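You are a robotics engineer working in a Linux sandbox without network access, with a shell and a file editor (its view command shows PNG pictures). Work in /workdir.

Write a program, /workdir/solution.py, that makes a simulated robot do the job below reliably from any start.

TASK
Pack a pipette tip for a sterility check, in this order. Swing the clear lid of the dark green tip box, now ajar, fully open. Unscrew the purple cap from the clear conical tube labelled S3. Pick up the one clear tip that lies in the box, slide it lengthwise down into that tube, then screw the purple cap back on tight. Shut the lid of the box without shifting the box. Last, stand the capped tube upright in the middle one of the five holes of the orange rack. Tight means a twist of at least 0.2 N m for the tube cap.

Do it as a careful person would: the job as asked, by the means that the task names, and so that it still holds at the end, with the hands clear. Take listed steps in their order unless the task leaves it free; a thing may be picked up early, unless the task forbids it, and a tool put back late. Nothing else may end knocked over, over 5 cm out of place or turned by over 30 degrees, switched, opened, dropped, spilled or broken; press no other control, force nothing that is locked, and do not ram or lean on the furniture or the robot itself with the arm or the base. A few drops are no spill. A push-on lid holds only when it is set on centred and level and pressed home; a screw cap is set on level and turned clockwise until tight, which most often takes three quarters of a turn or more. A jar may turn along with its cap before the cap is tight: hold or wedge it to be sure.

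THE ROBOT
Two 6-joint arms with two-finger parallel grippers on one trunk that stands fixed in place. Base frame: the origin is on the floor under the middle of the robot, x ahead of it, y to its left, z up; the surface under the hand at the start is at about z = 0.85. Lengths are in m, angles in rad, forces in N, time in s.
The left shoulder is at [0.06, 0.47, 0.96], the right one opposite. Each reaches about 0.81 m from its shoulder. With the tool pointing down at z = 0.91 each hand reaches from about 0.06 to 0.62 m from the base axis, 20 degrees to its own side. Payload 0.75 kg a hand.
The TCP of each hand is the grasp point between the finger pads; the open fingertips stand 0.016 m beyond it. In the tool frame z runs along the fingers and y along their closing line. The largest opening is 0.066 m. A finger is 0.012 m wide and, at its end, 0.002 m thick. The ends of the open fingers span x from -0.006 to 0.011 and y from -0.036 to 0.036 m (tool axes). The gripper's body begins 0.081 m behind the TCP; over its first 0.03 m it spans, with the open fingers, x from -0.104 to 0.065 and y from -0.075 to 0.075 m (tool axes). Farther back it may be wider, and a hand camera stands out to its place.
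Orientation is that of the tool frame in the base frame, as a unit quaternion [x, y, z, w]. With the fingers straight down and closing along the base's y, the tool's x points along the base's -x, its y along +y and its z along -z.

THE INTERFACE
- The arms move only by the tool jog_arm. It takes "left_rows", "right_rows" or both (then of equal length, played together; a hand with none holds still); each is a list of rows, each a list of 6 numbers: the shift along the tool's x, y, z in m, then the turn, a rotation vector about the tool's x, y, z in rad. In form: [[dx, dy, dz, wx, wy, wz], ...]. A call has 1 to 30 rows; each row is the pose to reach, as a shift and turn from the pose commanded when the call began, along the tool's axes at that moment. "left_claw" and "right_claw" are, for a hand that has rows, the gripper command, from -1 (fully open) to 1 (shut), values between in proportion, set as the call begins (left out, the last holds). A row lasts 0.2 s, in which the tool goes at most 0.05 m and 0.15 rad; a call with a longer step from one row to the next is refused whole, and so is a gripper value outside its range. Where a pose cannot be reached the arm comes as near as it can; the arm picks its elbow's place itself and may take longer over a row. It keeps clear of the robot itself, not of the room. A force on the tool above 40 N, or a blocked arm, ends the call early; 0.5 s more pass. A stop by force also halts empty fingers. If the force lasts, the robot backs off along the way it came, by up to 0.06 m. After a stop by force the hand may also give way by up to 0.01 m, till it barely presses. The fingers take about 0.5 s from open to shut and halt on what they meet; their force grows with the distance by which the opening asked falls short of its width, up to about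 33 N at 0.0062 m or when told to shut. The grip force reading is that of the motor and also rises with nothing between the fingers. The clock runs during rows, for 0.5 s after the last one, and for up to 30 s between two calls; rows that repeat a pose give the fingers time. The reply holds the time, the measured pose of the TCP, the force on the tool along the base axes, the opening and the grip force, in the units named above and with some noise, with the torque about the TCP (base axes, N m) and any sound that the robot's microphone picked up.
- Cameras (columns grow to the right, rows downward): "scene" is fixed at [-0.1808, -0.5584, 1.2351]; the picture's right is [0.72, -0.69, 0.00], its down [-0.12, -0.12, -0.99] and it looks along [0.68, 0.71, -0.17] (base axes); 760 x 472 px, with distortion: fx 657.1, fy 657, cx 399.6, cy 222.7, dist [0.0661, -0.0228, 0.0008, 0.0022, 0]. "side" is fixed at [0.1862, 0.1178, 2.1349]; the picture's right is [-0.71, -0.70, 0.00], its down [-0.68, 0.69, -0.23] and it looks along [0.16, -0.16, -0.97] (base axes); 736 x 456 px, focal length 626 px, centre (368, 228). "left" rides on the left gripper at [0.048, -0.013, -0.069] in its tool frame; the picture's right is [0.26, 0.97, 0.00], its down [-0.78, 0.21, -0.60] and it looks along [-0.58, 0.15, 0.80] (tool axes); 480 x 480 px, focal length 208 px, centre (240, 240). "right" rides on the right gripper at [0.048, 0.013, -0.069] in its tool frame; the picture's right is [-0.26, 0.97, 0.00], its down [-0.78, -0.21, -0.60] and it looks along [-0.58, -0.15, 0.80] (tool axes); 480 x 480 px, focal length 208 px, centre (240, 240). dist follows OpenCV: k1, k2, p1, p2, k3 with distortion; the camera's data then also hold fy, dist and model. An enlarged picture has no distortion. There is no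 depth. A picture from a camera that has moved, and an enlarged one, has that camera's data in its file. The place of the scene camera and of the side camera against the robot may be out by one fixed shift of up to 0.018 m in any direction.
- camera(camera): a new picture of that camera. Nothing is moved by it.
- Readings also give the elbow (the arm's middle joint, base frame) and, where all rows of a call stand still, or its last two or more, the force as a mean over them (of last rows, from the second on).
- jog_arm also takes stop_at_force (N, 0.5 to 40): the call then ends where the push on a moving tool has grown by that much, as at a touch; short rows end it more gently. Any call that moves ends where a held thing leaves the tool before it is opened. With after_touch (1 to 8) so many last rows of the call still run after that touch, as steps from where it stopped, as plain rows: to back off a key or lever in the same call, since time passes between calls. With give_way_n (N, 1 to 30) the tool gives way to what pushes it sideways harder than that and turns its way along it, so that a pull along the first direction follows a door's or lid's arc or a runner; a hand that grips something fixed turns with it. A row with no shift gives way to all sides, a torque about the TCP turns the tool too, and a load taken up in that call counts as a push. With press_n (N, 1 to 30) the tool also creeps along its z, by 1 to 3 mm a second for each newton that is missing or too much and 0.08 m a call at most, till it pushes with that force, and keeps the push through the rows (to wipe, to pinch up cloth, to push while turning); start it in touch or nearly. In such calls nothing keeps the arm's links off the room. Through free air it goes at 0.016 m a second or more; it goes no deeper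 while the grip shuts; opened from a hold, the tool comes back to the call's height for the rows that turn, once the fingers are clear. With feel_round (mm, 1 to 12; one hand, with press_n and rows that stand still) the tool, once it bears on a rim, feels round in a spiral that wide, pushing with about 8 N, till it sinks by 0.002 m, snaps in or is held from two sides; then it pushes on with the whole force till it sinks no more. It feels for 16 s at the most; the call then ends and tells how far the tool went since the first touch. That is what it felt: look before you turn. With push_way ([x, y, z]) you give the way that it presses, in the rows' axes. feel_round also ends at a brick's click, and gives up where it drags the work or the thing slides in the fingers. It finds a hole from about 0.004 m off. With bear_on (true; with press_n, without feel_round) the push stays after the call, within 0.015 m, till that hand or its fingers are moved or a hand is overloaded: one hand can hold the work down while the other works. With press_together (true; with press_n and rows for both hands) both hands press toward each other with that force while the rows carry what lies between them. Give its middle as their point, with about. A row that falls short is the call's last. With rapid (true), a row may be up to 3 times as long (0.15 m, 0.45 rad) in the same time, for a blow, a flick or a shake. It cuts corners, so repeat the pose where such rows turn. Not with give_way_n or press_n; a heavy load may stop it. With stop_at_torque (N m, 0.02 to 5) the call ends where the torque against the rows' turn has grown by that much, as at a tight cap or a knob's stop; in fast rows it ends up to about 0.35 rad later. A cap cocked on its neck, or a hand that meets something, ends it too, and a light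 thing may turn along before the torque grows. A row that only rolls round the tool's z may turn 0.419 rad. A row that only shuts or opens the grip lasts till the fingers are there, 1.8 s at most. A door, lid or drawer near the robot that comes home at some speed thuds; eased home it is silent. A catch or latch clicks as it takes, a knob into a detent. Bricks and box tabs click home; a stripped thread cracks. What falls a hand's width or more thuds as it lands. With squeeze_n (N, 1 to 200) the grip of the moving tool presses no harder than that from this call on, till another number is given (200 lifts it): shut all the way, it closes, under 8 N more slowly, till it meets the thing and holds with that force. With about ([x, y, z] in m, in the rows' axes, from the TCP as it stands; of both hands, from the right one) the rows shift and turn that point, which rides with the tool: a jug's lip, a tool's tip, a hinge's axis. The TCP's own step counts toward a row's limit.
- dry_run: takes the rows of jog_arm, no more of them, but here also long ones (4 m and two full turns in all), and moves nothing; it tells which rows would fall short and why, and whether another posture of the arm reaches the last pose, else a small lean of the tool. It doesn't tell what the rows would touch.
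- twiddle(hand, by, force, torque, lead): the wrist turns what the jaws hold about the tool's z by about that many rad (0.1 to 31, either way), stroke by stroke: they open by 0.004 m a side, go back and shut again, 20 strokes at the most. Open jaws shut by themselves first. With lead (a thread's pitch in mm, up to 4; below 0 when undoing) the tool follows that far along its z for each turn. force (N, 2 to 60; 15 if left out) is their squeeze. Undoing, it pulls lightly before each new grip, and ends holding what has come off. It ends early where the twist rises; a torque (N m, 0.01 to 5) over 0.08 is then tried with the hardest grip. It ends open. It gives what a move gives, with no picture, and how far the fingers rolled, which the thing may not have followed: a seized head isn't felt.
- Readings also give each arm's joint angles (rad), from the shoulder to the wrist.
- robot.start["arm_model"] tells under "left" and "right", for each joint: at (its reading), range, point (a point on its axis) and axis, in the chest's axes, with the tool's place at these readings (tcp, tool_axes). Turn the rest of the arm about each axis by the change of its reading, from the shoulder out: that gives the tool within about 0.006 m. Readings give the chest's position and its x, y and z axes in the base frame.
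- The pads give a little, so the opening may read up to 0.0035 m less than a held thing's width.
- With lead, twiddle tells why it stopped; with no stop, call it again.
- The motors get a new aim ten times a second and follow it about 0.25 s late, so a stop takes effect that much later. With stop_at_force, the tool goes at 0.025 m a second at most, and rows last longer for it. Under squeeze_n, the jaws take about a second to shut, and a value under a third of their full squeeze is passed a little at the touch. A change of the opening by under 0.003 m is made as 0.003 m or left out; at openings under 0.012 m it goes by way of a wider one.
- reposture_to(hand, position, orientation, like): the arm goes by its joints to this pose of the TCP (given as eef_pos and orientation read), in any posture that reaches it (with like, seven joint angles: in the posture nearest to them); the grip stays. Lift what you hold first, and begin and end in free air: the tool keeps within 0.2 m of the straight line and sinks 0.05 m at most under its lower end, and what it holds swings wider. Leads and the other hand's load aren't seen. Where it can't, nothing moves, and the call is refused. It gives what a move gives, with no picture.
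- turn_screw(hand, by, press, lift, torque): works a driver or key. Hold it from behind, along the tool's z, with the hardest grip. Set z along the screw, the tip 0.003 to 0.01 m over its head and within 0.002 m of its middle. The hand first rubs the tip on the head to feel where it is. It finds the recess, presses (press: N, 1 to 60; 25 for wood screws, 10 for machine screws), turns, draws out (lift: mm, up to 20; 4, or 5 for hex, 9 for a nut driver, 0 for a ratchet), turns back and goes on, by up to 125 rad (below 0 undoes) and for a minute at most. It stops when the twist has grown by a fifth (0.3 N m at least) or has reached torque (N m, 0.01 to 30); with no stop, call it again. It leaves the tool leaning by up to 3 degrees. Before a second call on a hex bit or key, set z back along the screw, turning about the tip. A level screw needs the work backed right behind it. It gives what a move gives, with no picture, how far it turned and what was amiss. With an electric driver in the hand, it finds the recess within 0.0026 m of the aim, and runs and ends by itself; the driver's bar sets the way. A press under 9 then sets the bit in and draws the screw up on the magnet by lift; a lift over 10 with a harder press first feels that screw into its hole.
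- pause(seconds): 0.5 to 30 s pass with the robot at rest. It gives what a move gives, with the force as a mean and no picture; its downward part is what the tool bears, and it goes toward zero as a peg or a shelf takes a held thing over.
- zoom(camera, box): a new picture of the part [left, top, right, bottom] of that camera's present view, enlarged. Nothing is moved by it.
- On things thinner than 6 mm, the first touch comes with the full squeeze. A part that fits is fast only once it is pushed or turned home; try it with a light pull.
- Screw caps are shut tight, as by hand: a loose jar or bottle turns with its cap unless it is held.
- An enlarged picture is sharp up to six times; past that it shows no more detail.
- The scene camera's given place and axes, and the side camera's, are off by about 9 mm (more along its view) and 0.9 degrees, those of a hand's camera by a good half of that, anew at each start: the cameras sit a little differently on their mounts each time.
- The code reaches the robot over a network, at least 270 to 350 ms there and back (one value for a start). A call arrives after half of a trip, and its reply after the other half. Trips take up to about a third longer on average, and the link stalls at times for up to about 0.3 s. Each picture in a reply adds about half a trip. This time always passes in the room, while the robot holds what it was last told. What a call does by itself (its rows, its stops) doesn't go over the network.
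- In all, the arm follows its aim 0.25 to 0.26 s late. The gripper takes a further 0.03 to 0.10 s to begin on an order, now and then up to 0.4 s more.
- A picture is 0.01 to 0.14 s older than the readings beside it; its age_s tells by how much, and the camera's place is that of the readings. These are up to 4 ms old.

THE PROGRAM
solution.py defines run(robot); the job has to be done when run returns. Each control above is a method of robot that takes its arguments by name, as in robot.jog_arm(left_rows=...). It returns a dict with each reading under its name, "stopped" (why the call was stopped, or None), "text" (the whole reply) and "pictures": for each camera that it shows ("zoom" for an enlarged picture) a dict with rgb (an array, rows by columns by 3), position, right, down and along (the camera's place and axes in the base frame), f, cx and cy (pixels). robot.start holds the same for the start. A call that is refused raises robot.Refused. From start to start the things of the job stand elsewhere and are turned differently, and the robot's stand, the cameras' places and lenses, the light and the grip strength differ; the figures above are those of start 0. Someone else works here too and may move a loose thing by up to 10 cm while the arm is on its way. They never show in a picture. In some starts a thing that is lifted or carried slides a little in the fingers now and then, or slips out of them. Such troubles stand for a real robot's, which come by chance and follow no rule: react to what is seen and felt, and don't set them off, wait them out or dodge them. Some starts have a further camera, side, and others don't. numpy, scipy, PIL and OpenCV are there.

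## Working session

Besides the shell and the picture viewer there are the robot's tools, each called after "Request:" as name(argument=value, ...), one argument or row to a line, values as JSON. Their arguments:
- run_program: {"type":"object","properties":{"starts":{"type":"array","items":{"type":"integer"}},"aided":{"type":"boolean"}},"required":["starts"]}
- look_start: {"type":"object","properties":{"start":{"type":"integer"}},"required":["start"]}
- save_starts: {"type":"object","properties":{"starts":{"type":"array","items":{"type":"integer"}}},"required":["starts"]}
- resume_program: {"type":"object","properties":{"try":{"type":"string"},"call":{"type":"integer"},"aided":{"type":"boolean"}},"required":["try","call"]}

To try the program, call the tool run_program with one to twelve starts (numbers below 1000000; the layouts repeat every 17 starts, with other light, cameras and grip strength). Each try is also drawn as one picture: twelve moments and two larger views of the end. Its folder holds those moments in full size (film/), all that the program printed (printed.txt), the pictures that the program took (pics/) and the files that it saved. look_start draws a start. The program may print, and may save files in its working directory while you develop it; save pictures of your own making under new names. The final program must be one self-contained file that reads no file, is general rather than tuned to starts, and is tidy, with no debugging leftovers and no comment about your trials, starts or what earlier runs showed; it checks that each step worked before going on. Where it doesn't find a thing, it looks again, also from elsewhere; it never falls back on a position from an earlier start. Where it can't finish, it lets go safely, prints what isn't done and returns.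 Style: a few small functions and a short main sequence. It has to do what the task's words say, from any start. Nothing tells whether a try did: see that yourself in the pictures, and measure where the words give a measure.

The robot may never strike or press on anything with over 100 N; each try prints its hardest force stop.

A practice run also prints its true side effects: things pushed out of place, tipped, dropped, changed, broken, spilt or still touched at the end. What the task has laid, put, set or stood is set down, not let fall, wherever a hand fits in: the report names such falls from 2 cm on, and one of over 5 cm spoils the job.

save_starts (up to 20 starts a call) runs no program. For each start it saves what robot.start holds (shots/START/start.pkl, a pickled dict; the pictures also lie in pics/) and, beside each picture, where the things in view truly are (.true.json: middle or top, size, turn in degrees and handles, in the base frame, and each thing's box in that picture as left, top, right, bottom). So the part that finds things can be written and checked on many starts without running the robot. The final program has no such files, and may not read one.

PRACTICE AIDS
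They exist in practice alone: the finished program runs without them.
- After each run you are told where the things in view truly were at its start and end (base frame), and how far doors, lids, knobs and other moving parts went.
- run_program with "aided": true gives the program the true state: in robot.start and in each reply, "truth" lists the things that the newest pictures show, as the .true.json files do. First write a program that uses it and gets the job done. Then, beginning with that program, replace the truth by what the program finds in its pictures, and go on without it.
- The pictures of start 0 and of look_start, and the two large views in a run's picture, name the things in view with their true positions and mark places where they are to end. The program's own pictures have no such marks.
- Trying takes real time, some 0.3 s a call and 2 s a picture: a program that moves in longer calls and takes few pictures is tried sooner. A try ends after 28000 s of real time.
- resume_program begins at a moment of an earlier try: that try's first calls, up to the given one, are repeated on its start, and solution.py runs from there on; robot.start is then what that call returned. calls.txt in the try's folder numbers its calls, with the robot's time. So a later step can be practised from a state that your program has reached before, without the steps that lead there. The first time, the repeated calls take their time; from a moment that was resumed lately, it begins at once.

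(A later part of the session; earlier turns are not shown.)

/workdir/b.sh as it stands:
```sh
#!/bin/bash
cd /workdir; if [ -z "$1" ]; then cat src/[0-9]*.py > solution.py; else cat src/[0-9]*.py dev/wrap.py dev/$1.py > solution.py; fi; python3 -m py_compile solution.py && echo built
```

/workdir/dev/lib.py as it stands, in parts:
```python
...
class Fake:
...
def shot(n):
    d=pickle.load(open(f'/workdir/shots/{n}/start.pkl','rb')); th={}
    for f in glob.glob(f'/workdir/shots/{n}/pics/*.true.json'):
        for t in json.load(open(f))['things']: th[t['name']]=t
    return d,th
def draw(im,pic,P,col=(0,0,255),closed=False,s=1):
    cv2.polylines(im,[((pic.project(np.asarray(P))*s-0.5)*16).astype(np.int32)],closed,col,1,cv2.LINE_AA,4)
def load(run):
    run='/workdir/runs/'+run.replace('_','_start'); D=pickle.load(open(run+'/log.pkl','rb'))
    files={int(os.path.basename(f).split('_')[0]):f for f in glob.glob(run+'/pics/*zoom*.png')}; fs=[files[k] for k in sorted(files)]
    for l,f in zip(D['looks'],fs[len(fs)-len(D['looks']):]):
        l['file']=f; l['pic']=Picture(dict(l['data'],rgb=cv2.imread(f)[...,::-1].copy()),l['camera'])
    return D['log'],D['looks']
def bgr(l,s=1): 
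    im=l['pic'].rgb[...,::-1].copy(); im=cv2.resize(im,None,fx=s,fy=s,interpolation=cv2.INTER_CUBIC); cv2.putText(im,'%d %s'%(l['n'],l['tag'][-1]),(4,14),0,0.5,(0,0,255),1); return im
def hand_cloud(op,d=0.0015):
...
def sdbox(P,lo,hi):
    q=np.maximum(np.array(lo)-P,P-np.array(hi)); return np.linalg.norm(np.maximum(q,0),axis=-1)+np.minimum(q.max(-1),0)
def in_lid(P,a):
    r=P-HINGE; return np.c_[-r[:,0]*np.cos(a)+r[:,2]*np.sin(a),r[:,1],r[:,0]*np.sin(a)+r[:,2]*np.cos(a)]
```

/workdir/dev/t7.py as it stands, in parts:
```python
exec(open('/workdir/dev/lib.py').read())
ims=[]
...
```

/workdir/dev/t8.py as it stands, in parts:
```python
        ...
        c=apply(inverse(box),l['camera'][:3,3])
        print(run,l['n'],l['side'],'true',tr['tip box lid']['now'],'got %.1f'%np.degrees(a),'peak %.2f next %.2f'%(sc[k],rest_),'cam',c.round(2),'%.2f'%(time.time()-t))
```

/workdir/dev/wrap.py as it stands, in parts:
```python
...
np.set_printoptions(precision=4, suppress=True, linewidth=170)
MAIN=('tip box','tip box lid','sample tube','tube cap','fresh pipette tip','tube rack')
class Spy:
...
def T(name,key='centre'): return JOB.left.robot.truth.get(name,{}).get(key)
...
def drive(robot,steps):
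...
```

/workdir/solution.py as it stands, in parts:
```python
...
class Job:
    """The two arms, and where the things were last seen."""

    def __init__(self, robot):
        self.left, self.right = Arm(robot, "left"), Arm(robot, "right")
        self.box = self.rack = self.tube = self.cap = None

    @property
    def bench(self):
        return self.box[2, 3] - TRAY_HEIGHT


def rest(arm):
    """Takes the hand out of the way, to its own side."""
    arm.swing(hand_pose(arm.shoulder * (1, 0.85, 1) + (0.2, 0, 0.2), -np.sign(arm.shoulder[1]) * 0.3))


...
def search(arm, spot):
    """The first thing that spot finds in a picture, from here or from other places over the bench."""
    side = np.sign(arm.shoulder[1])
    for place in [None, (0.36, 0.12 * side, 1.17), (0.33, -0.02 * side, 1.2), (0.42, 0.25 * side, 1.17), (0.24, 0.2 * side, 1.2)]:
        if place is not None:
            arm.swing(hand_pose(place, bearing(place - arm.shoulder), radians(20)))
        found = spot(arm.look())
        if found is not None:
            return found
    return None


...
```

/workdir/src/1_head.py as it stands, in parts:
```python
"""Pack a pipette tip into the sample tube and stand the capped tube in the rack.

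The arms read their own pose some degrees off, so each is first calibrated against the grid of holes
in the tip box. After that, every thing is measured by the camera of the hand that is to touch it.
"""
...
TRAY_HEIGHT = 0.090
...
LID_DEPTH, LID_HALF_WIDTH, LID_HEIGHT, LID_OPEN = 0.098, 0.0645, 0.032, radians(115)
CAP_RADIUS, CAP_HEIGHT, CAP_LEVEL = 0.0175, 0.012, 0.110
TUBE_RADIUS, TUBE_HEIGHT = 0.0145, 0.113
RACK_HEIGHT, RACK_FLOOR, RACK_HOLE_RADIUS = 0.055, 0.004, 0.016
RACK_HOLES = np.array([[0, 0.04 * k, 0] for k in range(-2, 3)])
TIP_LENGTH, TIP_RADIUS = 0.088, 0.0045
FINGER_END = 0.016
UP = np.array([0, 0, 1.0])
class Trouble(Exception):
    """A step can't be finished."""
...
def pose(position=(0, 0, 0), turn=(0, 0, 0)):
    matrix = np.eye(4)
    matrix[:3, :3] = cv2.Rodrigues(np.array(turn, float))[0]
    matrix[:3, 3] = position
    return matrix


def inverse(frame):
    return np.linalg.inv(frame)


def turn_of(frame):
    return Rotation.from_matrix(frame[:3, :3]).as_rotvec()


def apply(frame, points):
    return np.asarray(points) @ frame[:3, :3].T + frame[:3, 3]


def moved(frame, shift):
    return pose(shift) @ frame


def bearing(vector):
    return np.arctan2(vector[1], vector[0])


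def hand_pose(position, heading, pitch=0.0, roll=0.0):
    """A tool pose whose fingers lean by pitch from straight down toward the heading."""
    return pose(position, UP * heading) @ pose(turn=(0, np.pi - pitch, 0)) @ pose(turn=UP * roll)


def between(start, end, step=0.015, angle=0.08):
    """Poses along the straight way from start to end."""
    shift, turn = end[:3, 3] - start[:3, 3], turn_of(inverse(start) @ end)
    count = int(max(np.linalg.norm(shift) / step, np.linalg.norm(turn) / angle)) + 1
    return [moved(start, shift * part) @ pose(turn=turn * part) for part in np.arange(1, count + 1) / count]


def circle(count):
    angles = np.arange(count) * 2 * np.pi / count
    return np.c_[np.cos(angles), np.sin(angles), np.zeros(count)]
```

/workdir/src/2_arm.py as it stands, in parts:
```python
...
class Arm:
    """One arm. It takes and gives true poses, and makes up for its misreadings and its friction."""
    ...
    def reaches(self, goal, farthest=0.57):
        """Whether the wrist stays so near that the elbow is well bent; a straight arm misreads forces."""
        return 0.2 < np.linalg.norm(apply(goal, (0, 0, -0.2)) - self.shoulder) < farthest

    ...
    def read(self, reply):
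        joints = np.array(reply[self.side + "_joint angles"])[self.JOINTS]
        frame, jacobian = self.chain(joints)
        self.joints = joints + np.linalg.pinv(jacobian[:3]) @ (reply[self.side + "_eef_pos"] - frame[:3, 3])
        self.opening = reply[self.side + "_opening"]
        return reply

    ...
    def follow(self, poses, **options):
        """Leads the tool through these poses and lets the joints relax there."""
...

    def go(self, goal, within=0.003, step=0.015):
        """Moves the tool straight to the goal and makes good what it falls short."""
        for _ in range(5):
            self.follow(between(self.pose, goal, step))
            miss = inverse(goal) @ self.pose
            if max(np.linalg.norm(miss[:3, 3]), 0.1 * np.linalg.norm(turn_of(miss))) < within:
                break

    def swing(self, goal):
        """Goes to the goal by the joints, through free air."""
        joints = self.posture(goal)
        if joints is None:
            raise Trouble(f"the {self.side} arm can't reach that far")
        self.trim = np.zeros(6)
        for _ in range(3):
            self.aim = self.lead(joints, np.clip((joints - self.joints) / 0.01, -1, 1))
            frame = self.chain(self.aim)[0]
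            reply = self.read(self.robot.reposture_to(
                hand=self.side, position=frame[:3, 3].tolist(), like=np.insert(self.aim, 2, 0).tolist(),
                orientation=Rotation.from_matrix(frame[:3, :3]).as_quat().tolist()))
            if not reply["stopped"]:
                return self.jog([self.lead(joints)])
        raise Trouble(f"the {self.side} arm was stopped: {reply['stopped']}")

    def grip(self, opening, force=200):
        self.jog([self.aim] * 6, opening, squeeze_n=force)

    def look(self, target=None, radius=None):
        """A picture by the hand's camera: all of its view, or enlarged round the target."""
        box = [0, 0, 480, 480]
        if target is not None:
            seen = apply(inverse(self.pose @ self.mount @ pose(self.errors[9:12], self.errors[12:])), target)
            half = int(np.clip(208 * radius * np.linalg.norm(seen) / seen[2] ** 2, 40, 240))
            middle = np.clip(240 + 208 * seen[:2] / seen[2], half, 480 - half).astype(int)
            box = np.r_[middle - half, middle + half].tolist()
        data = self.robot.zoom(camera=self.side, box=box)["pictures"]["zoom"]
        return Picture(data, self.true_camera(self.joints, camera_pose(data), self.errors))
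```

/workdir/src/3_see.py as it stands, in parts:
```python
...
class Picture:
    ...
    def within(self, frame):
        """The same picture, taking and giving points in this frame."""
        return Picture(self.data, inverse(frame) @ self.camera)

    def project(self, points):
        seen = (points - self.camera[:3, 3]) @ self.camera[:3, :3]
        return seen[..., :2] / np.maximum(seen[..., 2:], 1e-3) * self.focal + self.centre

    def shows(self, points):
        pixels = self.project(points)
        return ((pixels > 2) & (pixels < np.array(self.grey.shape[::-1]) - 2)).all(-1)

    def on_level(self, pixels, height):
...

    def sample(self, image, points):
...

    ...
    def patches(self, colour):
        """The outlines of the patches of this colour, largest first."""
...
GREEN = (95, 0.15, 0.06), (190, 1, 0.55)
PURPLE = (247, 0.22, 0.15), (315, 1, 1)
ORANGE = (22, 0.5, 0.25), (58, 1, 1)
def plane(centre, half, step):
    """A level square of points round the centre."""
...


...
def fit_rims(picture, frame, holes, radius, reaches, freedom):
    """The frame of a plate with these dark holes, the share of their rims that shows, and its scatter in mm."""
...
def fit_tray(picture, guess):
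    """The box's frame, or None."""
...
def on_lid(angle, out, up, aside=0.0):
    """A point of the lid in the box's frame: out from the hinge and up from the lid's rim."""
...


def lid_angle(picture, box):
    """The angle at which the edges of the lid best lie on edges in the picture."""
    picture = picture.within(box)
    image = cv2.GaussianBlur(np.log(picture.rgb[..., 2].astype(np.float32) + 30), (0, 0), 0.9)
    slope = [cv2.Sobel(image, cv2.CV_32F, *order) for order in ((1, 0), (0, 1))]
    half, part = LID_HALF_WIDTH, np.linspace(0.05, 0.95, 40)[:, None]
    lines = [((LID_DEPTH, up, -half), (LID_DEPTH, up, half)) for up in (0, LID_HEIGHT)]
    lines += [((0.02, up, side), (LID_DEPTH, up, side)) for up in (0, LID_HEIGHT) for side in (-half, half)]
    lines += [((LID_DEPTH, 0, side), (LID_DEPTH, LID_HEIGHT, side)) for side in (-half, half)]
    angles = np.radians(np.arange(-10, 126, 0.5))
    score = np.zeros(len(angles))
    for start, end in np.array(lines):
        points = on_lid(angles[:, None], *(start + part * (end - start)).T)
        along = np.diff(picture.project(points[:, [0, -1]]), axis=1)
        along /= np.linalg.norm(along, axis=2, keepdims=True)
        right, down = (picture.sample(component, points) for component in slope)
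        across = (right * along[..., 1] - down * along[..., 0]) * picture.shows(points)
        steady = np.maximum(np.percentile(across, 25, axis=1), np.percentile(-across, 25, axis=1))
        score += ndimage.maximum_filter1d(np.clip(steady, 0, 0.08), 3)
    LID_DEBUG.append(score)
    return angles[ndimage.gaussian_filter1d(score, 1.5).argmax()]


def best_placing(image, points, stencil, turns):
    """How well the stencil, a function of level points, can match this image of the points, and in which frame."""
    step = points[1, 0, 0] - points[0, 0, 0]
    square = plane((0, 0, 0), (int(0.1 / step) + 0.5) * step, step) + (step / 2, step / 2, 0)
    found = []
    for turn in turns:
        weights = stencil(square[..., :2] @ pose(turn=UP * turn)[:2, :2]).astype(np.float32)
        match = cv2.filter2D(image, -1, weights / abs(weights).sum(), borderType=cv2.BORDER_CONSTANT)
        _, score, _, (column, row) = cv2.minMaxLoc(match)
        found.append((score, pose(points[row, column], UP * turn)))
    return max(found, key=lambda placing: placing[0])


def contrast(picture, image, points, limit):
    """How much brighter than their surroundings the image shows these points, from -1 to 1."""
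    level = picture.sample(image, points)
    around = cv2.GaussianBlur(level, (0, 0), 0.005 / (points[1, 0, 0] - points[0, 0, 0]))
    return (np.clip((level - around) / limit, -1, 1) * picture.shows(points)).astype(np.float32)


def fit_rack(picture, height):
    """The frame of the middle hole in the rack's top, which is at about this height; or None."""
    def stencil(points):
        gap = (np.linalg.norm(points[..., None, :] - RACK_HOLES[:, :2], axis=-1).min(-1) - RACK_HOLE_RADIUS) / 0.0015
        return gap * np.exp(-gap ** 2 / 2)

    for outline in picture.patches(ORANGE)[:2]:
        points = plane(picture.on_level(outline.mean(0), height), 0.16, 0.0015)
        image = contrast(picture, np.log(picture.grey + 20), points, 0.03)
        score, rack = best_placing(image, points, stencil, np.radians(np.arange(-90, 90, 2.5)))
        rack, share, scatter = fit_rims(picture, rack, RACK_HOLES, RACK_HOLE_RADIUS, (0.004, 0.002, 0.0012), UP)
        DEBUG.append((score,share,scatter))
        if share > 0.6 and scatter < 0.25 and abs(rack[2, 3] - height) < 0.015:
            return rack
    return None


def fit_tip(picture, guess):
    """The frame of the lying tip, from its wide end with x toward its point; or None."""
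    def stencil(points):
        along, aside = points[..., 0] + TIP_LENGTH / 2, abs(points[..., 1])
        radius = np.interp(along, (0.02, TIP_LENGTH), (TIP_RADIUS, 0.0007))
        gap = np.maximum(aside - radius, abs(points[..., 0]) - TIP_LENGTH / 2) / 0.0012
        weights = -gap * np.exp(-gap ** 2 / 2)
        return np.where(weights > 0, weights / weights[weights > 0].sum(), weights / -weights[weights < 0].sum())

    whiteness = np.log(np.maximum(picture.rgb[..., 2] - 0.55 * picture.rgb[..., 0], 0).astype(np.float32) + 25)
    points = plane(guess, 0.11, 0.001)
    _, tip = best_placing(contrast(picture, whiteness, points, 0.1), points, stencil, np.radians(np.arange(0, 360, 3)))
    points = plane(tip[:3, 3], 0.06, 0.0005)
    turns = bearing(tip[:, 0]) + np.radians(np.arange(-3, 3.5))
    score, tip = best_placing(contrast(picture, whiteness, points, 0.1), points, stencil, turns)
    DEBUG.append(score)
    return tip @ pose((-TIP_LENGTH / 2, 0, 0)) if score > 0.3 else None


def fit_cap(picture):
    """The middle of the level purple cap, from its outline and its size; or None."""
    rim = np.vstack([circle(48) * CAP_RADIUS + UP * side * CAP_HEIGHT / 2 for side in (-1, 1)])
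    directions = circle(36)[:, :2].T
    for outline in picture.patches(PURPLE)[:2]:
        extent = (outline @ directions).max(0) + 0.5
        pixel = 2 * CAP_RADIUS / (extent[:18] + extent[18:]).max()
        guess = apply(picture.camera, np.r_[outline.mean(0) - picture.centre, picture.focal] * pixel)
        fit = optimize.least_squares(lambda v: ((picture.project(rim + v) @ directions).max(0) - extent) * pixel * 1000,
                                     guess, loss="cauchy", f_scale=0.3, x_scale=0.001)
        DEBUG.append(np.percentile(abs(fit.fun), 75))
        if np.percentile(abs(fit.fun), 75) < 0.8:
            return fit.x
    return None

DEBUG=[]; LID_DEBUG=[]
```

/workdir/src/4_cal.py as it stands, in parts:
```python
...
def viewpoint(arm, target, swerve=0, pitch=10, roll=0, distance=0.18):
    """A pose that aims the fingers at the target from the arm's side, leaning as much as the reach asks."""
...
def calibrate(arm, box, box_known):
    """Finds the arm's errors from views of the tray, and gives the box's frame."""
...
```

View /workdir/v/a.png

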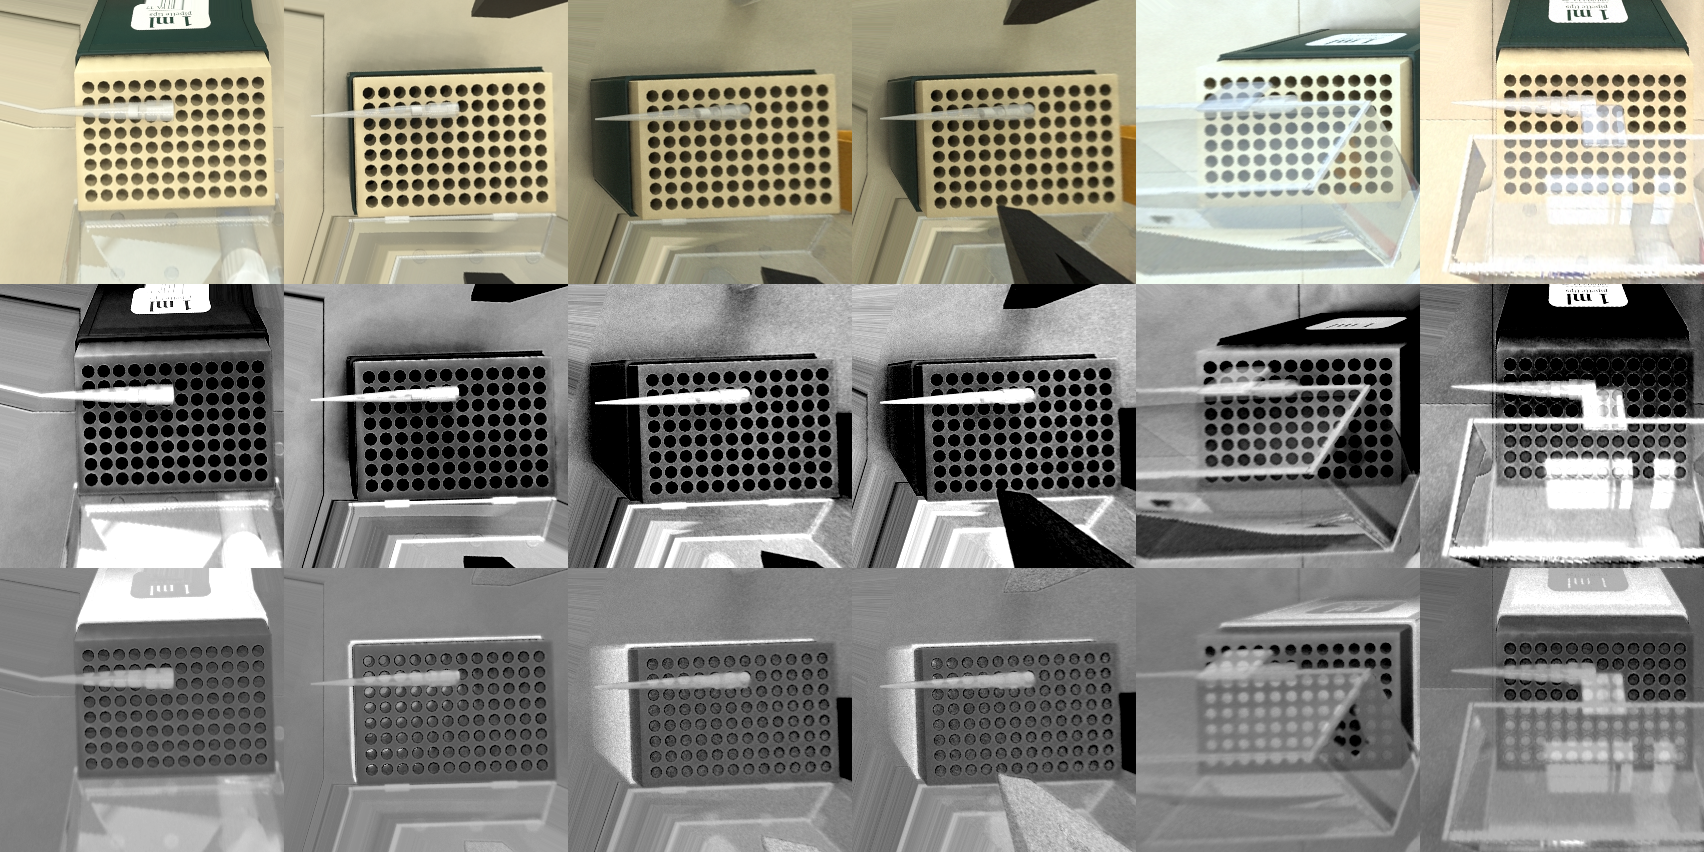

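```bash
cd /workdir && python3 - <<'EOF'
s=open('src/3_see.py').read()
a=s.index('def contrast'); b=s.index('def fit_cap')
s=s[:a]+'''def fit_rack(picture, height):
    """The frame of the middle hole in the rack's top, which is at about this height; or None."""
    def stencil(points):
        gap = (np.linalg.norm(points[..., None, :] - RACK_HOLES[:, :2], axis=-1).min(-1) - RACK_HOLE_RADIUS) / 0.0015
        return gap * np.exp(-gap ** 2 / 2)

    for outline in picture.patches(ORANGE)[:2]:
        points = plane(picture.on_level(outline.mean(0), height), 0.16, 0.0015)
        level = np.log(picture.sample(picture.grey, points) + 20)
        contrast = np.clip(level - cv2.GaussianBlur(level, (0, 0), 3), -0.03, 0.03) * picture.shows(points)
        score, rack = best_placing(contrast, points, stencil, np.radians(np.arange(-90, 90, 2.5)))
        rack, share, scatter = fit_rims(picture, rack, RACK_HOLES, RACK_HOLE_RADIUS, (0.004, 0.002, 0.0012), UP)
        DEBUG.append((score,share,scatter))
        if share > 0.6 and scatter < 0.25 and abs(rack[2, 3] - height) < 0.015:
            return rack
    return None


def fit_tip(picture, guess):
    """The frame of the lying tip, at its wide end with x toward its point; or None."""
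    def stencil(points):
        radius = np.interp(points[..., 0], (0.02 - TIP_LENGTH / 2, TIP_LENGTH / 2), (TIP_RADIUS, 0.0008))
        gap = np.maximum(abs(points[..., 1]) - radius, abs(points[..., 0]) - TIP_LENGTH / 2)
        inside, around = np.clip(0.5 - gap / 0.001, 0, 1), (gap > 0.0005) & (gap < 0.0035)
        return inside / inside.sum() - around / around.sum()

    whiteness = np.log(np.maximum(picture.rgb[..., 2] - 0.55 * picture.rgb[..., 0], 0).astype(np.float32) + 25)
    tip, turns = pose(guess), np.arange(0, 360, 3)
    for half, step in ((0.11, 0.001), (0.06, 0.0005)):
        points = plane(tip[:3, 3], half, step)
        level = picture.sample(cv2.GaussianBlur(whiteness, (0, 0), 0.8), points)
        disc = cv2.getStructuringElement(cv2.MORPH_ELLIPSE, (int(0.007 / step) * 2 + 1,) * 2)
        ground = cv2.morphologyEx(cv2.morphologyEx(level, cv2.MORPH_CLOSE, disc), cv2.MORPH_OPEN, disc)
        score, tip = best_placing(np.clip((level - ground) / 0.1, 0, 1) * picture.shows(points), points, stencil, np.radians(turns))
        turns = np.degrees(bearing(tip[:, 0])) + np.arange(-3, 3.5)
    DEBUG.append(score)
    return tip @ pose((-TIP_LENGTH / 2, 0, 0)) if score > 0.25 else None


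'''+s[b:]
s=s.replace("cv2.filter2D(image, -1, weights / abs(weights).sum()","cv2.filter2D(image.astype(np.float32), -1, weights / weights[weights > 0].sum()")
open('src/3_see.py','w').write(s)
s=open('src/1_head.py').read()
s=s.replace("0.055, 0.004, 0.016","0.055, 0.004, 0.0157").replace("0.04 * k","0.042 * k")
open('src/1_head.py','w').write(s)
EOF
cat > dev/t9.py <<'EOF'
exec(open('/workdir/dev/lib.py').read())
for run in('007_4','007_14','009_0'):
    L,looks=load(run)
    box=[l['job']['box'] for l in looks if l['job']['box'] is not None][-1]; tb=np.array(looks[0]['truth']['tip box']['centre'])+(0,0,0.045)
    for l in looks:
        p=l['pic'].within(box); T=l['truth']; out='%s %d %s lid %s'%(run,l['n'],l['side'],T['tip box lid']['now'])
        if l['job']['box'] is None or T['tip box lid']['now']<40: continue
        DEBUG.clear(); t0=time.time(); t=fit_tip(p,np.array([0,0,0.0045])); out+=' | tip %.2f'%DEBUG[-1]
        if t is not None: out+=' %s %.1f'%((apply(t,(0.044,0,0))*1000).round(1)[:2],np.degrees(bearing(t[:,0])))
        t1=time.time(); DEBUG.clear(); r=fit_rack(p,-0.035); t2=time.time()
        out+=' | rack %s'%np.round(DEBUG,2).tolist()
        if r is not None: out+=' %s %.1f'%((r[:3,3]*1000-(43,260,-35)).round(1),np.degrees(bearing(r[:,0])))
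        print(out, (np.array(T['fresh pipette tip']['centre'])-tb)[:2]*1000)
for n in range(17):
    d,th=shot(n); print(n,[th[k]['size'] for k in('tube rack','sample tube','tube cap','fresh pipette tip') if k in th], np.subtract(th['fresh pipette tip']['centre'],th['tip box']['centre']) if 'fresh pipette tip' in th else '')
EOF
python3 dev/t9.py
```

```text
007_4 67 right lid 112.5 | tip 0.92 [-18.5 -45. ] -90.0 | rack [[0.01, 0.44, 0.51]] [-17. -45.]
007_4 68 right lid 112.5 | tip 0.89 [-18.5 -45. ] -89.0 | rack [] [-17. -45.]
007_4 71 right lid 112.5 | tip 0.93 [-17.5 -40. ] -89.0 | rack [[0.03, 0.69, 0.3]] [-17. -45.]
007_4 74 right lid 112.5 | tip 0.89 [-18.  -44.5] -87.0 | rack [] [-17. -45.]
007_4 77 right lid 112.5 | tip 0.90 [-18.  -43.5] -88.0 | rack [[0.01, 0.35, 0.45]] [-17. -45.]
007_4 78 right lid 112.5 | tip 0.91 [-18. -44.] -87.0 | rack [[0.04, 0.82, 0.32]] [-17. -45.]
007_14 79 right lid 114.8 | tip 0.87 [-17.  -44.5] -89.0 | rack [[0.01, 0.53, 0.41], [0.01, 0.54, 0.65]] [-16. -44.]
007_14 80 right lid 114.8 | tip 0.86 [-17.5 -44. ] -89.0 | rack [] [-16. -44.]
007_14 83 right lid 114.8 | tip 0.94 [-17. -40.] -88.0 | rack [[0.04, 0.85, 0.31]] [-16. -44.]
007_14 86 right lid 114.8 | tip 0.90 [-16.5 -40.5] -87.0 | rack [[0.01, 0.44, 0.46]] [-16. -44.]
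007_14 89 right lid 114.8 | tip 0.92 [-16.5 -40. ] -87.0 | rack [[0.02, 0.56, 0.39]] [-16. -44.]
007_14 90 right lid 114.8 | tip 0.91 [-16.5 -39.5] -87.0 | rack [[0.03, 0.91, 0.25]] [-16. -44.]
007_14 118 right lid 114.3 | tip 0.64 [-33.5  25.5] 73.0 | rack [[0.03, 0.8, 0.29]] [ 49. -62.]
007_14 121 right lid 114.3 | tip 0.48 [  4.5 -30.5] 72.0 | rack [[0.01, 0.7, 0.64]] [ 49. -62.]
009_0 100 left lid 111.3 | tip 0.13 | rack [[0.05, 1.0, 0.21]] [-0.4 -0.   0.1] 0.1 [-18. -45.]
009_0 101 left lid 111.3 | tip 0.19 | rack [[0.05, 0.98, 0.09]] [-0.4  0.1  0.2] 0.0 [-18. -45.]
009_0 102 left lid 111.3 | tip 0.00 | rack [[0.04, 0.81, 0.05]] [-0.4  0.   0.2] 0.0 [-18. -45.]
009_0 105 left lid 111.3 | tip 0.11 | rack [] [-18. -45.]
0 [[0.22, 0.072, 0.055], [0.029, 0.028, 0.113], [0.035, 0.035, 0.012], [0.01, 0.01, 0.088]] [-0.021 -0.044  0.048]
1 [[0.029, 0.028, 0.113], [0.035, 0.035, 0.012], [0.01, 0.01, 0.088]] [-0.021 -0.044  0.048]
2 [[0.22, 0.072, 0.055], [0.029, 0.028, 0.113], [0.035, 0.035, 0.012], [0.01, 0.01, 0.088]] [-0.021 -0.044  0.048]
3 [[0.22, 0.072, 0.055], [0.029, 0.028, 0.113], [0.035, 0.035, 0.012], [0.01, 0.01, 0.088]] [-0.021 -0.044  0.048]
4 [[0.22, 0.072, 0.055], [0.029, 0.028, 0.113], [0.035, 0.035, 0.012], [0.01, 0.01, 0.088]] [-0.021 -0.044  0.048]
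5 [[0.029, 0.028, 0.113], [0.035, 0.035, 0.012], [0.01, 0.01, 0.088]] [-0.021 -0.044  0.048]
6 [[0.029, 0.028, 0.113], [0.035, 0.035, 0.012], [0.01, 0.01, 0.088]] [-0.021 -0.044  0.048]
7 [[0.029, 0.028, 0.113], [0.035, 0.035, 0.012], [0.01, 0.01, 0.088]] [-0.021 -0.044  0.048]
8 [[0.22, 0.072, 0.055], [0.029, 0.028, 0.113], [0.035, 0.035, 0.012], [0.01, 0.01, 0.088]] [-0.021 -0.044  0.048]
9 [[0.029, 0.028, 0.113], [0.035, 0.035, 0.012], [0.01, 0.01, 0.088]] [-0.021 -0.044  0.048]
10 [[0.22, 0.072, 0.055], [0.029, 0.028, 0.113], [0.035, 0.035, 0.012], [0.01, 0.01, 0.088]] [-0.021 -0.044  0.048]
11 [[0.22, 0.072, 0.055], [0.029, 0.028, 0.113], [0.035, 0.035, 0.012], [0.01, 0.01, 0.088]] [-0.021 -0.044  0.048]
12 [[0.029, 0.028, 0.113], [0.035, 0.035, 0.012], [0.01, 0.01, 0.088]] [-0.021 -0.044  0.048]
13 [[0.029, 0.028, 0.113], [0.035, 0.035, 0.012], [0.01, 0.01, 0.088]] [-0.021 -0.044  0.048]
14 [[0.22, 0.072, 0.055], [0.029, 0.028, 0.113], [0.035, 0.035, 0.012], [0.01, 0.01, 0.088]] [-0.021 -0.044  0.048]
15 [[0.029, 0.028, 0.113], [0.035, 0.035, 0.012], [0.01, 0.01, 0.088]] [-0.021 -0.044  0.048]
16 [[0.22, 0.072, 0.055], [0.029, 0.028, 0.113], [0.035, 0.035, 0.012], [0.01, 0.01, 0.088]] [-0.021 -0.044  0.048]
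```

```bash
cd /workdir && python3 - <<'EOF'
s=open('src/3_see.py').read()
s=s.replace("if score > 0.25 else None","if score > 0.65 else None").replace("if share > 0.6 and scatter < 0.25 and","if share > 0.65 and scatter < 0.35 and")
a=s.index('def lid_angle'); b=s.index('def best_placing')
s=s[:a]+'''def lid_angle(picture):
    """The angle at which the edges of the lid best lie on edges in a picture that is given in the box's frame."""
    image = cv2.GaussianBlur(np.log(picture.rgb[..., 2].astype(np.float32) + 30), (0, 0), 0.9)
    slope = [cv2.Sobel(image, cv2.CV_32F, *order) for order in ((1, 0), (0, 1))]
    half, part = LID_HALF_WIDTH, np.linspace(0.05, 0.95, 40)[:, None]
    lines = [((LID_DEPTH, up, -half), (LID_DEPTH, up, half)) for up in (0, LID_HEIGHT)]
    lines += [((0.02, up, side), (LID_DEPTH, up, side)) for up in (0, LID_HEIGHT) for side in (-half, half)]
    lines += [((LID_DEPTH, 0, side), (LID_DEPTH, LID_HEIGHT, side)) for side in (-half, half)]
    angles = np.radians(np.arange(-10, 126, 0.5))
    score = np.zeros(len(angles))
    for start, end in np.array(lines):
        points = on_lid(angles[:, None], *(start + part * (end - start)).T)
        along = np.diff(picture.project(points[:, [0, -1]]), axis=1)
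        along /= np.linalg.norm(along, axis=2, keepdims=True)
        right, down = (picture.sample(component, points) for component in slope)
        edge = abs(right * along[..., 1] - down * along[..., 0]) - 2 * abs(right * along[..., 0] + down * along[..., 1])
        score += ndimage.maximum_filter1d((np.clip(edge, 0, 0.1) * picture.shows(points)).mean(1), 3)
    LID_DEBUG.append(score)
    return angles[ndimage.gaussian_filter1d(score, 1.5).argmax()]


'''+s[b:]
s=s.replace('''def fit_cap(picture):
    """The middle of the level purple cap, from its outline and its size; or None."""''','''def fit_cap(picture, height):
    """The middle of the level purple cap at about this height, from its outline and its size; or None."""''')
s=s.replace("if np.percentile(abs(fit.fun), 75) < 0.8:","if np.percentile(abs(fit.fun), 75) < 1 and abs(fit.x[2] - height) < 0.02:")
open('src/3_see.py','w').write(s)
s=open('src/2_arm.py').read()
a=s.index('    def go('); b=s.index('    def swing')
s=s[:a]+'''    def go(self, goal, within=0.003, step=0.015):
        """Moves the tool straight to the goal and makes good what it falls short."""
        for attempt in range(5):
            self.follow(between(self.pose, goal, step))
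            gap = inverse(goal) @ self.pose
            miss = max(np.linalg.norm(gap[:3, 3]), 0.1 * np.linalg.norm(turn_of(gap)))
            if miss < within:
                break
            if attempt and miss > 0.01:
                raise Trouble(f"something is in the way of the {self.side} hand")

'''+s[b:]
s=s.replace('''    def look(self, target''','''    def twist(self, angle, torque):
        """Turns what the fingers hold, clockwise if the angle is positive, and follows the thread."""
        reply = self.read(self.robot.twiddle(hand=self.side, by=angle, force=30, torque=torque, lead=np.sign(angle) * 3))
        self.aim = self.lead(self.joints)
        return reply

    def look(self, target''')
open('src/2_arm.py','w').write(s)
EOF
cat > src/5_find.py <<'EOF'
# ---------------------------------------------------------------- finding things

class Job:
    """The two arms, and where the things were last seen."""

    def __init__(self, robot):
        self.left, self.right = Arm(robot, "left"), Arm(robot, "right")
        self.box = self.rack = self.cap = self.mouth = None

    @property
    def bench(self):
        return self.box[2, 3] - TRAY_HEIGHT


def rest(arm):
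    """Takes the hand out of the way, to its own side."""
    arm.swing(hand_pose(arm.shoulder * (1, 0.85, 1) + (0.2, 0, 0.2), -np.sign(arm.shoulder[1]) * 0.3))


def search(arm, spot, name):
    """The first thing that spot finds in a picture, from here or from other places over the bench."""
    side = np.sign(arm.shoulder[1])
    for place in [None, (0.36, 0.12 * side, 1.17), (0.25, 0.08 * side, 1.17), (0.42, 0.25 * side, 1.17), (0.24, 0.22 * side, 1.2)]:
        if place is not None:
            arm.swing(hand_pose(place, bearing(place - arm.shoulder), radians(20)))
        found = spot(arm.look())
        if found is not None:
            return found
    raise Trouble(f"{name} isn't to be seen")


def level(frame):
    return pose(frame[:3, 3], UP * bearing(frame[:, 0]))


def find_box(arm):
    def spot(picture):
        for outline in picture.patches(GREEN)[:4]:
            guess = picture.on_level(outline.mean(0), 0.9) + (0.035, 0, 0.04)
            if 0.15 < guess[0] < 0.7 and abs(guess[1]) < 0.42:
                box = fit_tray(arm.look(guess, 0.13), guess)
                if box is not None:
                    return level(box)
        return None

    return search(arm, spot, "the tip box")


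def find_cap(arm, height, guess=None):
    """The middle of the cap, which is at about this height; it is looked for at the guess first."""
    def spot(picture):
        for outline in picture.patches(PURPLE)[:3]:
            cap = fit_cap(arm.look(picture.on_level(outline.mean(0), height), 0.04), height)
            if cap is not None:
                return cap
        return None

    cap = None if guess is None else fit_cap(arm.look(guess, 0.04), height)
    return search(arm, spot, "the purple cap") if cap is None else cap


def look_at_lid(job):
    """Measures the box anew, and gives the angle of its lid."""
    arm = job.right
    for swerve, pitch in [(35, 25), (15, 10), (45, 35)] * 2:
        target = apply(job.box, (0.035, 0, 0.025))
        arm.swing(viewpoint(arm, target, swerve, pitch))
        picture = arm.look(target, 0.115)
        box = fit_tray(picture, job.box[:3, 3])
        if box is not None:
            job.box = level(box)
            return lid_angle(picture.within(box))
        if swerve == 45:
            job.box = find_box(arm)
    raise Trouble("the tip box can't be made out")


def survey(job):
    rest(job.left)
    job.box = calibrate(job.right, find_box(job.right), False)
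    rest(job.right)
    calibrate(job.left, job.box, True)
    job.cap = find_cap(job.left, job.bench + CAP_LEVEL)
    rest(job.left)


EOF
cat > src/6_job.py <<'EOF'
# ---------------------------------------------------------------- the lid

def open_lid_way(job, angle):
    """The rim of the lid rides up on the flank of the fingers; then they push the inside of its top."""
    tube = apply(inverse(job.box), job.cap)
    pitch = radians(50 if tube[0] < 0 and abs(tube[1]) < 0.065 else 60)
    hand = hand_pose((0, 0, 0), 0, pitch)
    lift = [moved(hand, on_lid(a, 0.097, 0)) @ pose((0.0075, 0, -0.004))
            for a in np.linspace(min(angle, radians(75)), radians(80), 9)]
    push = [moved(hand, on_lid(a, 0.065, 0.031)) @ pose((0.003, 0, -FINGER_END)) for a in np.radians([103, 109, 115])]
    entry = lift[0] @ pose((0.007, 0, 0))
    return [job.box @ step for step in (entry @ pose((0, 0, -0.035)), entry, *lift, *push, push[-1] @ pose((0.004, 0, -0.07)))]


def shut_lid_way(job, angle):
    """The fingertips reach behind the lid from the side, sweep it over and press it down."""
    angles = np.linspace(angle, 0, 16)
    lead = np.interp(np.degrees(angles), (0, 20, 60, 90, 115), (0.002, 0.007, 0.016, 0.021, 0.033))
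    sweep = on_lid(angles, 0.085, LID_HEIGHT + lead, np.interp(angles, (0, 0.7), (-0.035, -0.05)))
    entry = on_lid(angle, 0.085, LID_HEIGHT + lead[0] + 0.014, -0.05)
    for heading, pitch in np.radians([(65, 60), (62, 65), (60, 70), (55, 72)]):
        way = [job.box @ hand_pose(point, heading, pitch) @ pose((-0.003, 0, -FINGER_END))
               for point in (entry + UP * 0.06, entry, *sweep, sweep[-1] + UP * 0.04)]
        if all(job.right.reaches(step) for step in way):
            break
    return way


def push_lid(arm, way, opening):
    arm.swing(moved(way[0], UP * 0.05))
    arm.grip(opening)
    arm.go(way[0])
    arm.go(way[1], 0.002, 0.01)
    arm.follow([step for start, end in zip(way[1:-2], way[2:-1]) for step in between(start, end, 0.006)])
    arm.go(way[-2], 0.002)
    arm.go(way[-1], 0.01)
    arm.go(moved(way[-1], UP * 0.05), 0.01)
    arm.grip(0.066)


def open_lid(job):
    angle = look_at_lid(job)
    print("lid", np.degrees(angle))
    push_lid(job.right, open_lid_way(job, angle), 0.034)
    print("lid", np.degrees(look_at_lid(job)))
    rest(job.right)


def shut_lid(job):
    print("lid", np.degrees(look_at_lid(job)))
    push_lid(job.right, shut_lid_way(job, LID_OPEN), 0)
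    print("lid", np.degrees(look_at_lid(job)))
    rest(job.right)


# ---------------------------------------------------------------- the tube and its cap

def over_cap(arm, cap, lean, heading=None):
    """The pose in which the fingertips hold the cap."""
    heading = bearing(cap - arm.shoulder) if heading is None else heading
    return hand_pose(cap, heading, lean) @ pose((-0.003 * (lean > 0), 0, -0.011 + 0.004 * np.sin(lean)))


def least_lean(arm, places):
    """The least lean at which the hand reaches the cap at all these places."""
    for lean in np.radians(np.arange(0, 60, 3)):
        if all(arm.reaches(over_cap(arm, place, lean)) for place in places):
            return lean
    raise Trouble(f"the tube is out of the {arm.side} arm's reach")


def reach_for_cap(job, arm, grasp_at):
    """Brings the open fingers round the cap, in the pose that grasp_at gives for its place."""
    for _ in range(4):
        guess = job.cap
        arm.swing(moved(grasp_at(guess), UP * 0.06))
        job.cap = find_cap(arm, guess[2], guess)
        if np.linalg.norm(job.cap - guess) < 0.02:
            arm.grip(0.05)
            arm.go(moved(grasp_at(job.cap), UP * 0.022), 0.002)
            return arm.go(grasp_at(job.cap), 0.0012, 0.008)
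    raise Trouble("the cap doesn't stay in its place")


def hold(arm, width, name, force=200):
    arm.grip(0, force)
    check_hold(arm, width, name)


def check_hold(arm, width, name):
    if not -0.0055 < arm.opening - width < 0.003:
        raise Trouble(f"the {arm.side} hand hasn't got {name}")


def let_go(arm, opening, back):
    """Opens the fingers and draws them back by this shift."""
    arm.grip(opening)
    arm.go(moved(arm.pose, back), 0.01)
    arm.grip(0.066)


def work_place(job):
    """The place before the box that is nearest to the tube, and where both hands can work on it."""
    near = apply(inverse(job.box), job.cap)
    x = near[0] if -0.155 < near[0] < -0.09 else -0.13
    for y in np.arange(max(near[1], 0.04), -0.1, -0.005):
        place = apply(job.box, (x, y, near[2]))
        if job.right.reaches(hand_pose(place + UP * 0.05, 0)):
            return place
    raise Trouble("there is no place for the tube that both hands reach")


def bring_tube_near(job):
    arm, place = job.left, work_place(job)
    print("place", place, job.cap)
    if np.linalg.norm(place - job.cap) < 0.004:
        return
    lean = least_lean(arm, [job.cap + UP * 0.06, place + UP * 0.06])
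    reach_for_cap(job, arm, lambda cap: over_cap(arm, cap, lean))
    hold(arm, 2 * CAP_RADIUS, "the tube")
    place[2] = job.cap[2]
    goal = over_cap(arm, place, lean) @ inverse(over_cap(arm, job.cap, lean)) @ arm.pose
    corner = moved(goal, (0, arm.pose[1, 3] - goal[1, 3], 0.012))
    arm.follow(between(arm.pose, moved(arm.pose, UP * 0.012), 0.004))
    arm.follow(between(arm.pose, corner, 0.01) + between(corner, moved(goal, UP * 0.012), 0.01))
    arm.go(moved(goal, UP * 0.006), 0.002, 0.004)
    arm.go(moved(goal, -UP * 0.001), 0.003, 0.002)
    check_hold(arm, 2 * CAP_RADIUS, "the tube")
    let_go(arm, 0.05, UP * 0.06)
    job.cap = find_cap(arm, place[2], place)


def hold_tube(job):
    """The left hand takes the standing tube from the side."""
    arm = job.left

    def grasp_at(cap):
        return hand_pose(cap - UP * 0.035, bearing(cap - arm.shoulder), radians(87)) @ pose((0, 0, -0.005))

    back = pose((0, 0, -0.06))
    arm.swing(moved(grasp_at(job.cap) @ back, UP * 0.1))
    arm.go(moved(grasp_at(job.cap) @ back, UP * 0.015))
    job.cap = find_cap(arm, job.cap[2], job.cap)
    arm.grip(0.055)
    arm.go(grasp_at(job.cap) @ pose((0, 0, -0.035)), 0.002)
    arm.go(grasp_at(job.cap), 0.0012, 0.008)
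    hold(arm, 2 * TUBE_RADIUS, "the tube")


def upright_on_cap(job):
    return lambda cap: over_cap(job.right, cap, 0, bearing(job.box[:, 0]))


def unscrew_cap(job):
    arm = job.right
    reach_for_cap(job, arm, upright_on_cap(job))
    job.mouth = job.cap + UP * 0.003
    arm.twist(-12, 1.0)
    check_hold(arm, 2 * CAP_RADIUS, "the cap")
    job.held = inverse(arm.pose) @ upright_on_cap(job)(job.cap)
    arm.go(moved(arm.pose, UP * 0.035), 0.006, 0.005)
    check_hold(arm, 2 * CAP_RADIUS, "the cap")


def park_cap(job):
    arm = job.right
    near = apply(inverse(job.box), job.mouth)
    job.cap = apply(job.box, (-0.135, near[1] - 0.14, CAP_HEIGHT / 2 - TRAY_HEIGHT))
    goal = upright_on_cap(job)(job.cap)
    arm.go(moved(goal, UP * 0.135), 0.01)
    arm.swing(moved(goal, UP * 0.12))
    arm.go(moved(goal, UP * 0.015))
    arm.go(goal, 0.002, 0.004)
    check_hold(arm, 2 * CAP_RADIUS, "the cap")
    let_go(arm, 0.05, UP * 0.06)
    print('parked',find_cap(arm, job.cap[2], job.cap)-job.cap)
    arm.go(moved(goal, UP * 0.16), 0.01)
EOF
cat > dev/x4.py <<'EOF'
def run(robot): drive(robot,[survey,open_lid,bring_tube_near,hold_tube,unscrew_cap,park_cap])
EOF
cat > dev/t9.py <<'EOF'
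exec(open('/workdir/dev/lib.py').read())
# quasi-static check of the lid ways
def shell(P,a):
    q=in_lid(P,a); outer=sdbox(q,(0,-0.0645,0),(0.098,0.0645,0.032)); inner=sdbox(q,(0.0015,-0.063,-0.01),(0.0965,0.063,0.0305))
    return np.minimum(np.maximum(outer,-inner),sdbox(q,(0.0965,-0.012,-0.013),(0.0995,0.012,0.002)))
d,th=shot(14); job=Job(Fake(d)); 
for bx in((0.42,-0.15),(0.52,-0.05)):
  job.box=pose((*bx,0.94))
  for ty in(0.1,0.0):
    job.cap=np.array([bx[0]-0.12,bx[1]+ty,0.96])
    way=open_lid_way(job,radians(30)); C=hand_cloud(0.034); a=radians(30); out=[]
    print('reach',max(np.linalg.norm(apply(g,(0,0,-0.2))-job.right.shoulder) for g in way))
    for s,e in zip(way,way[1:]):
        for g in between(s,e,0.002):
            P=apply(inverse(job.box)@g,C); P=P[P[:,0]>-0.07]
            while shell(P,a).min()<0.0003 and a<2.2: a+=0.005
        out.append('%.0f/%.0f'%(np.degrees(a),sdbox(P,(-0.046,-0.064,-0.09),(0.046,0.064,0.009)).min()*1000))
    print(out)
  way=shut_lid_way(job,LID_OPEN); C=hand_cloud(0); a=LID_OPEN; out=[]
  print('reach',max(np.linalg.norm(apply(g,(0,0,-0.2))-job.right.shoulder) for g in way))
  for s,e in zip(way,way[1:]):
    for g in between(s,e,0.002):
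        P=apply(inverse(job.box)@g,C)
        while shell(P,a).min()<0.0003 and a>-0.2: a-=0.005
    out.append('%.0f/%.0f'%(np.degrees(a),shell(P,a).min()*1000))
  print(out)
EOF
python3 dev/t9.py; ./b.sh x4
```

```text
reach 0.4394372928247413
['30/0', '31/6', '37/15', '43/23', '49/31', '55/37', '62/43', '68/47', '74/51', '80/53', '104/22', '110/17', '116/11', '116/45']
reach 0.4621825071457626
['30/1', '31/6', '37/15', '43/23', '49/31', '55/37', '62/43', '68/47', '74/51', '80/53', '105/39', '110/37', '116/31', '116/57']
reach 0.48582598140036193
['115/7', '115/0', '108/1', '100/0', '92/0', '84/1', '77/0', '70/0', '62/0', '54/0', '46/0', '38/1', '30/0', '23/1', '15/0', '6/1', '-2/0', '-2/40']
reach 0.5766333172510119
['30/0', '31/6', '37/15', '43/23', '49/31', '55/37', '62/43', '68/47', '74/51', '80/53', '104/22', '110/17', '116/11', '116/45']
reach 0.5977014497934964
['30/1', '31/6', '37/15', '43/23', '49/31', '55/37', '62/43', '68/47', '74/51', '80/53', '105/39', '110/37', '116/31', '116/57']
reach 0.5575779107985983
['115/2', '109/0', '102/0', '95/0', '87/0', '80/0', '72/0', '64/0', '56/0', '49/0', '41/0', '34/1', '27/0', '20/1', '13/0', '5/1', '-3/0', '-3/40']
built
```

```bash
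cd /workdir && cat > dev/t10.py <<'EOF'
exec(open('/workdir/dev/lib.py').read())
L,looks=load('007_14'); box=[l['job']['box'] for l in looks if l['job']['box'] is not None][-1]
ims=[]
for l in looks:
    if l['n'] in(79,83,90) or l is looks[0]:
        im=bgr(l,1.5); p=l['pic'].within(box) if l is not looks[0] else None
        if p:
            for z,c in((0.027,(0,0,255)),(-0.09,(255,0,0))): draw(im,p,circle(12)*0.008+(0.165,-0.05,z),c,True,1.5)
        ims.append(im)
cv2.imwrite('v/a.png',np.vstack([np.hstack(ims[:2]),np.hstack(ims[2:4])]))
EOF
python3 dev/t10.py
```

```text
(no output)
```

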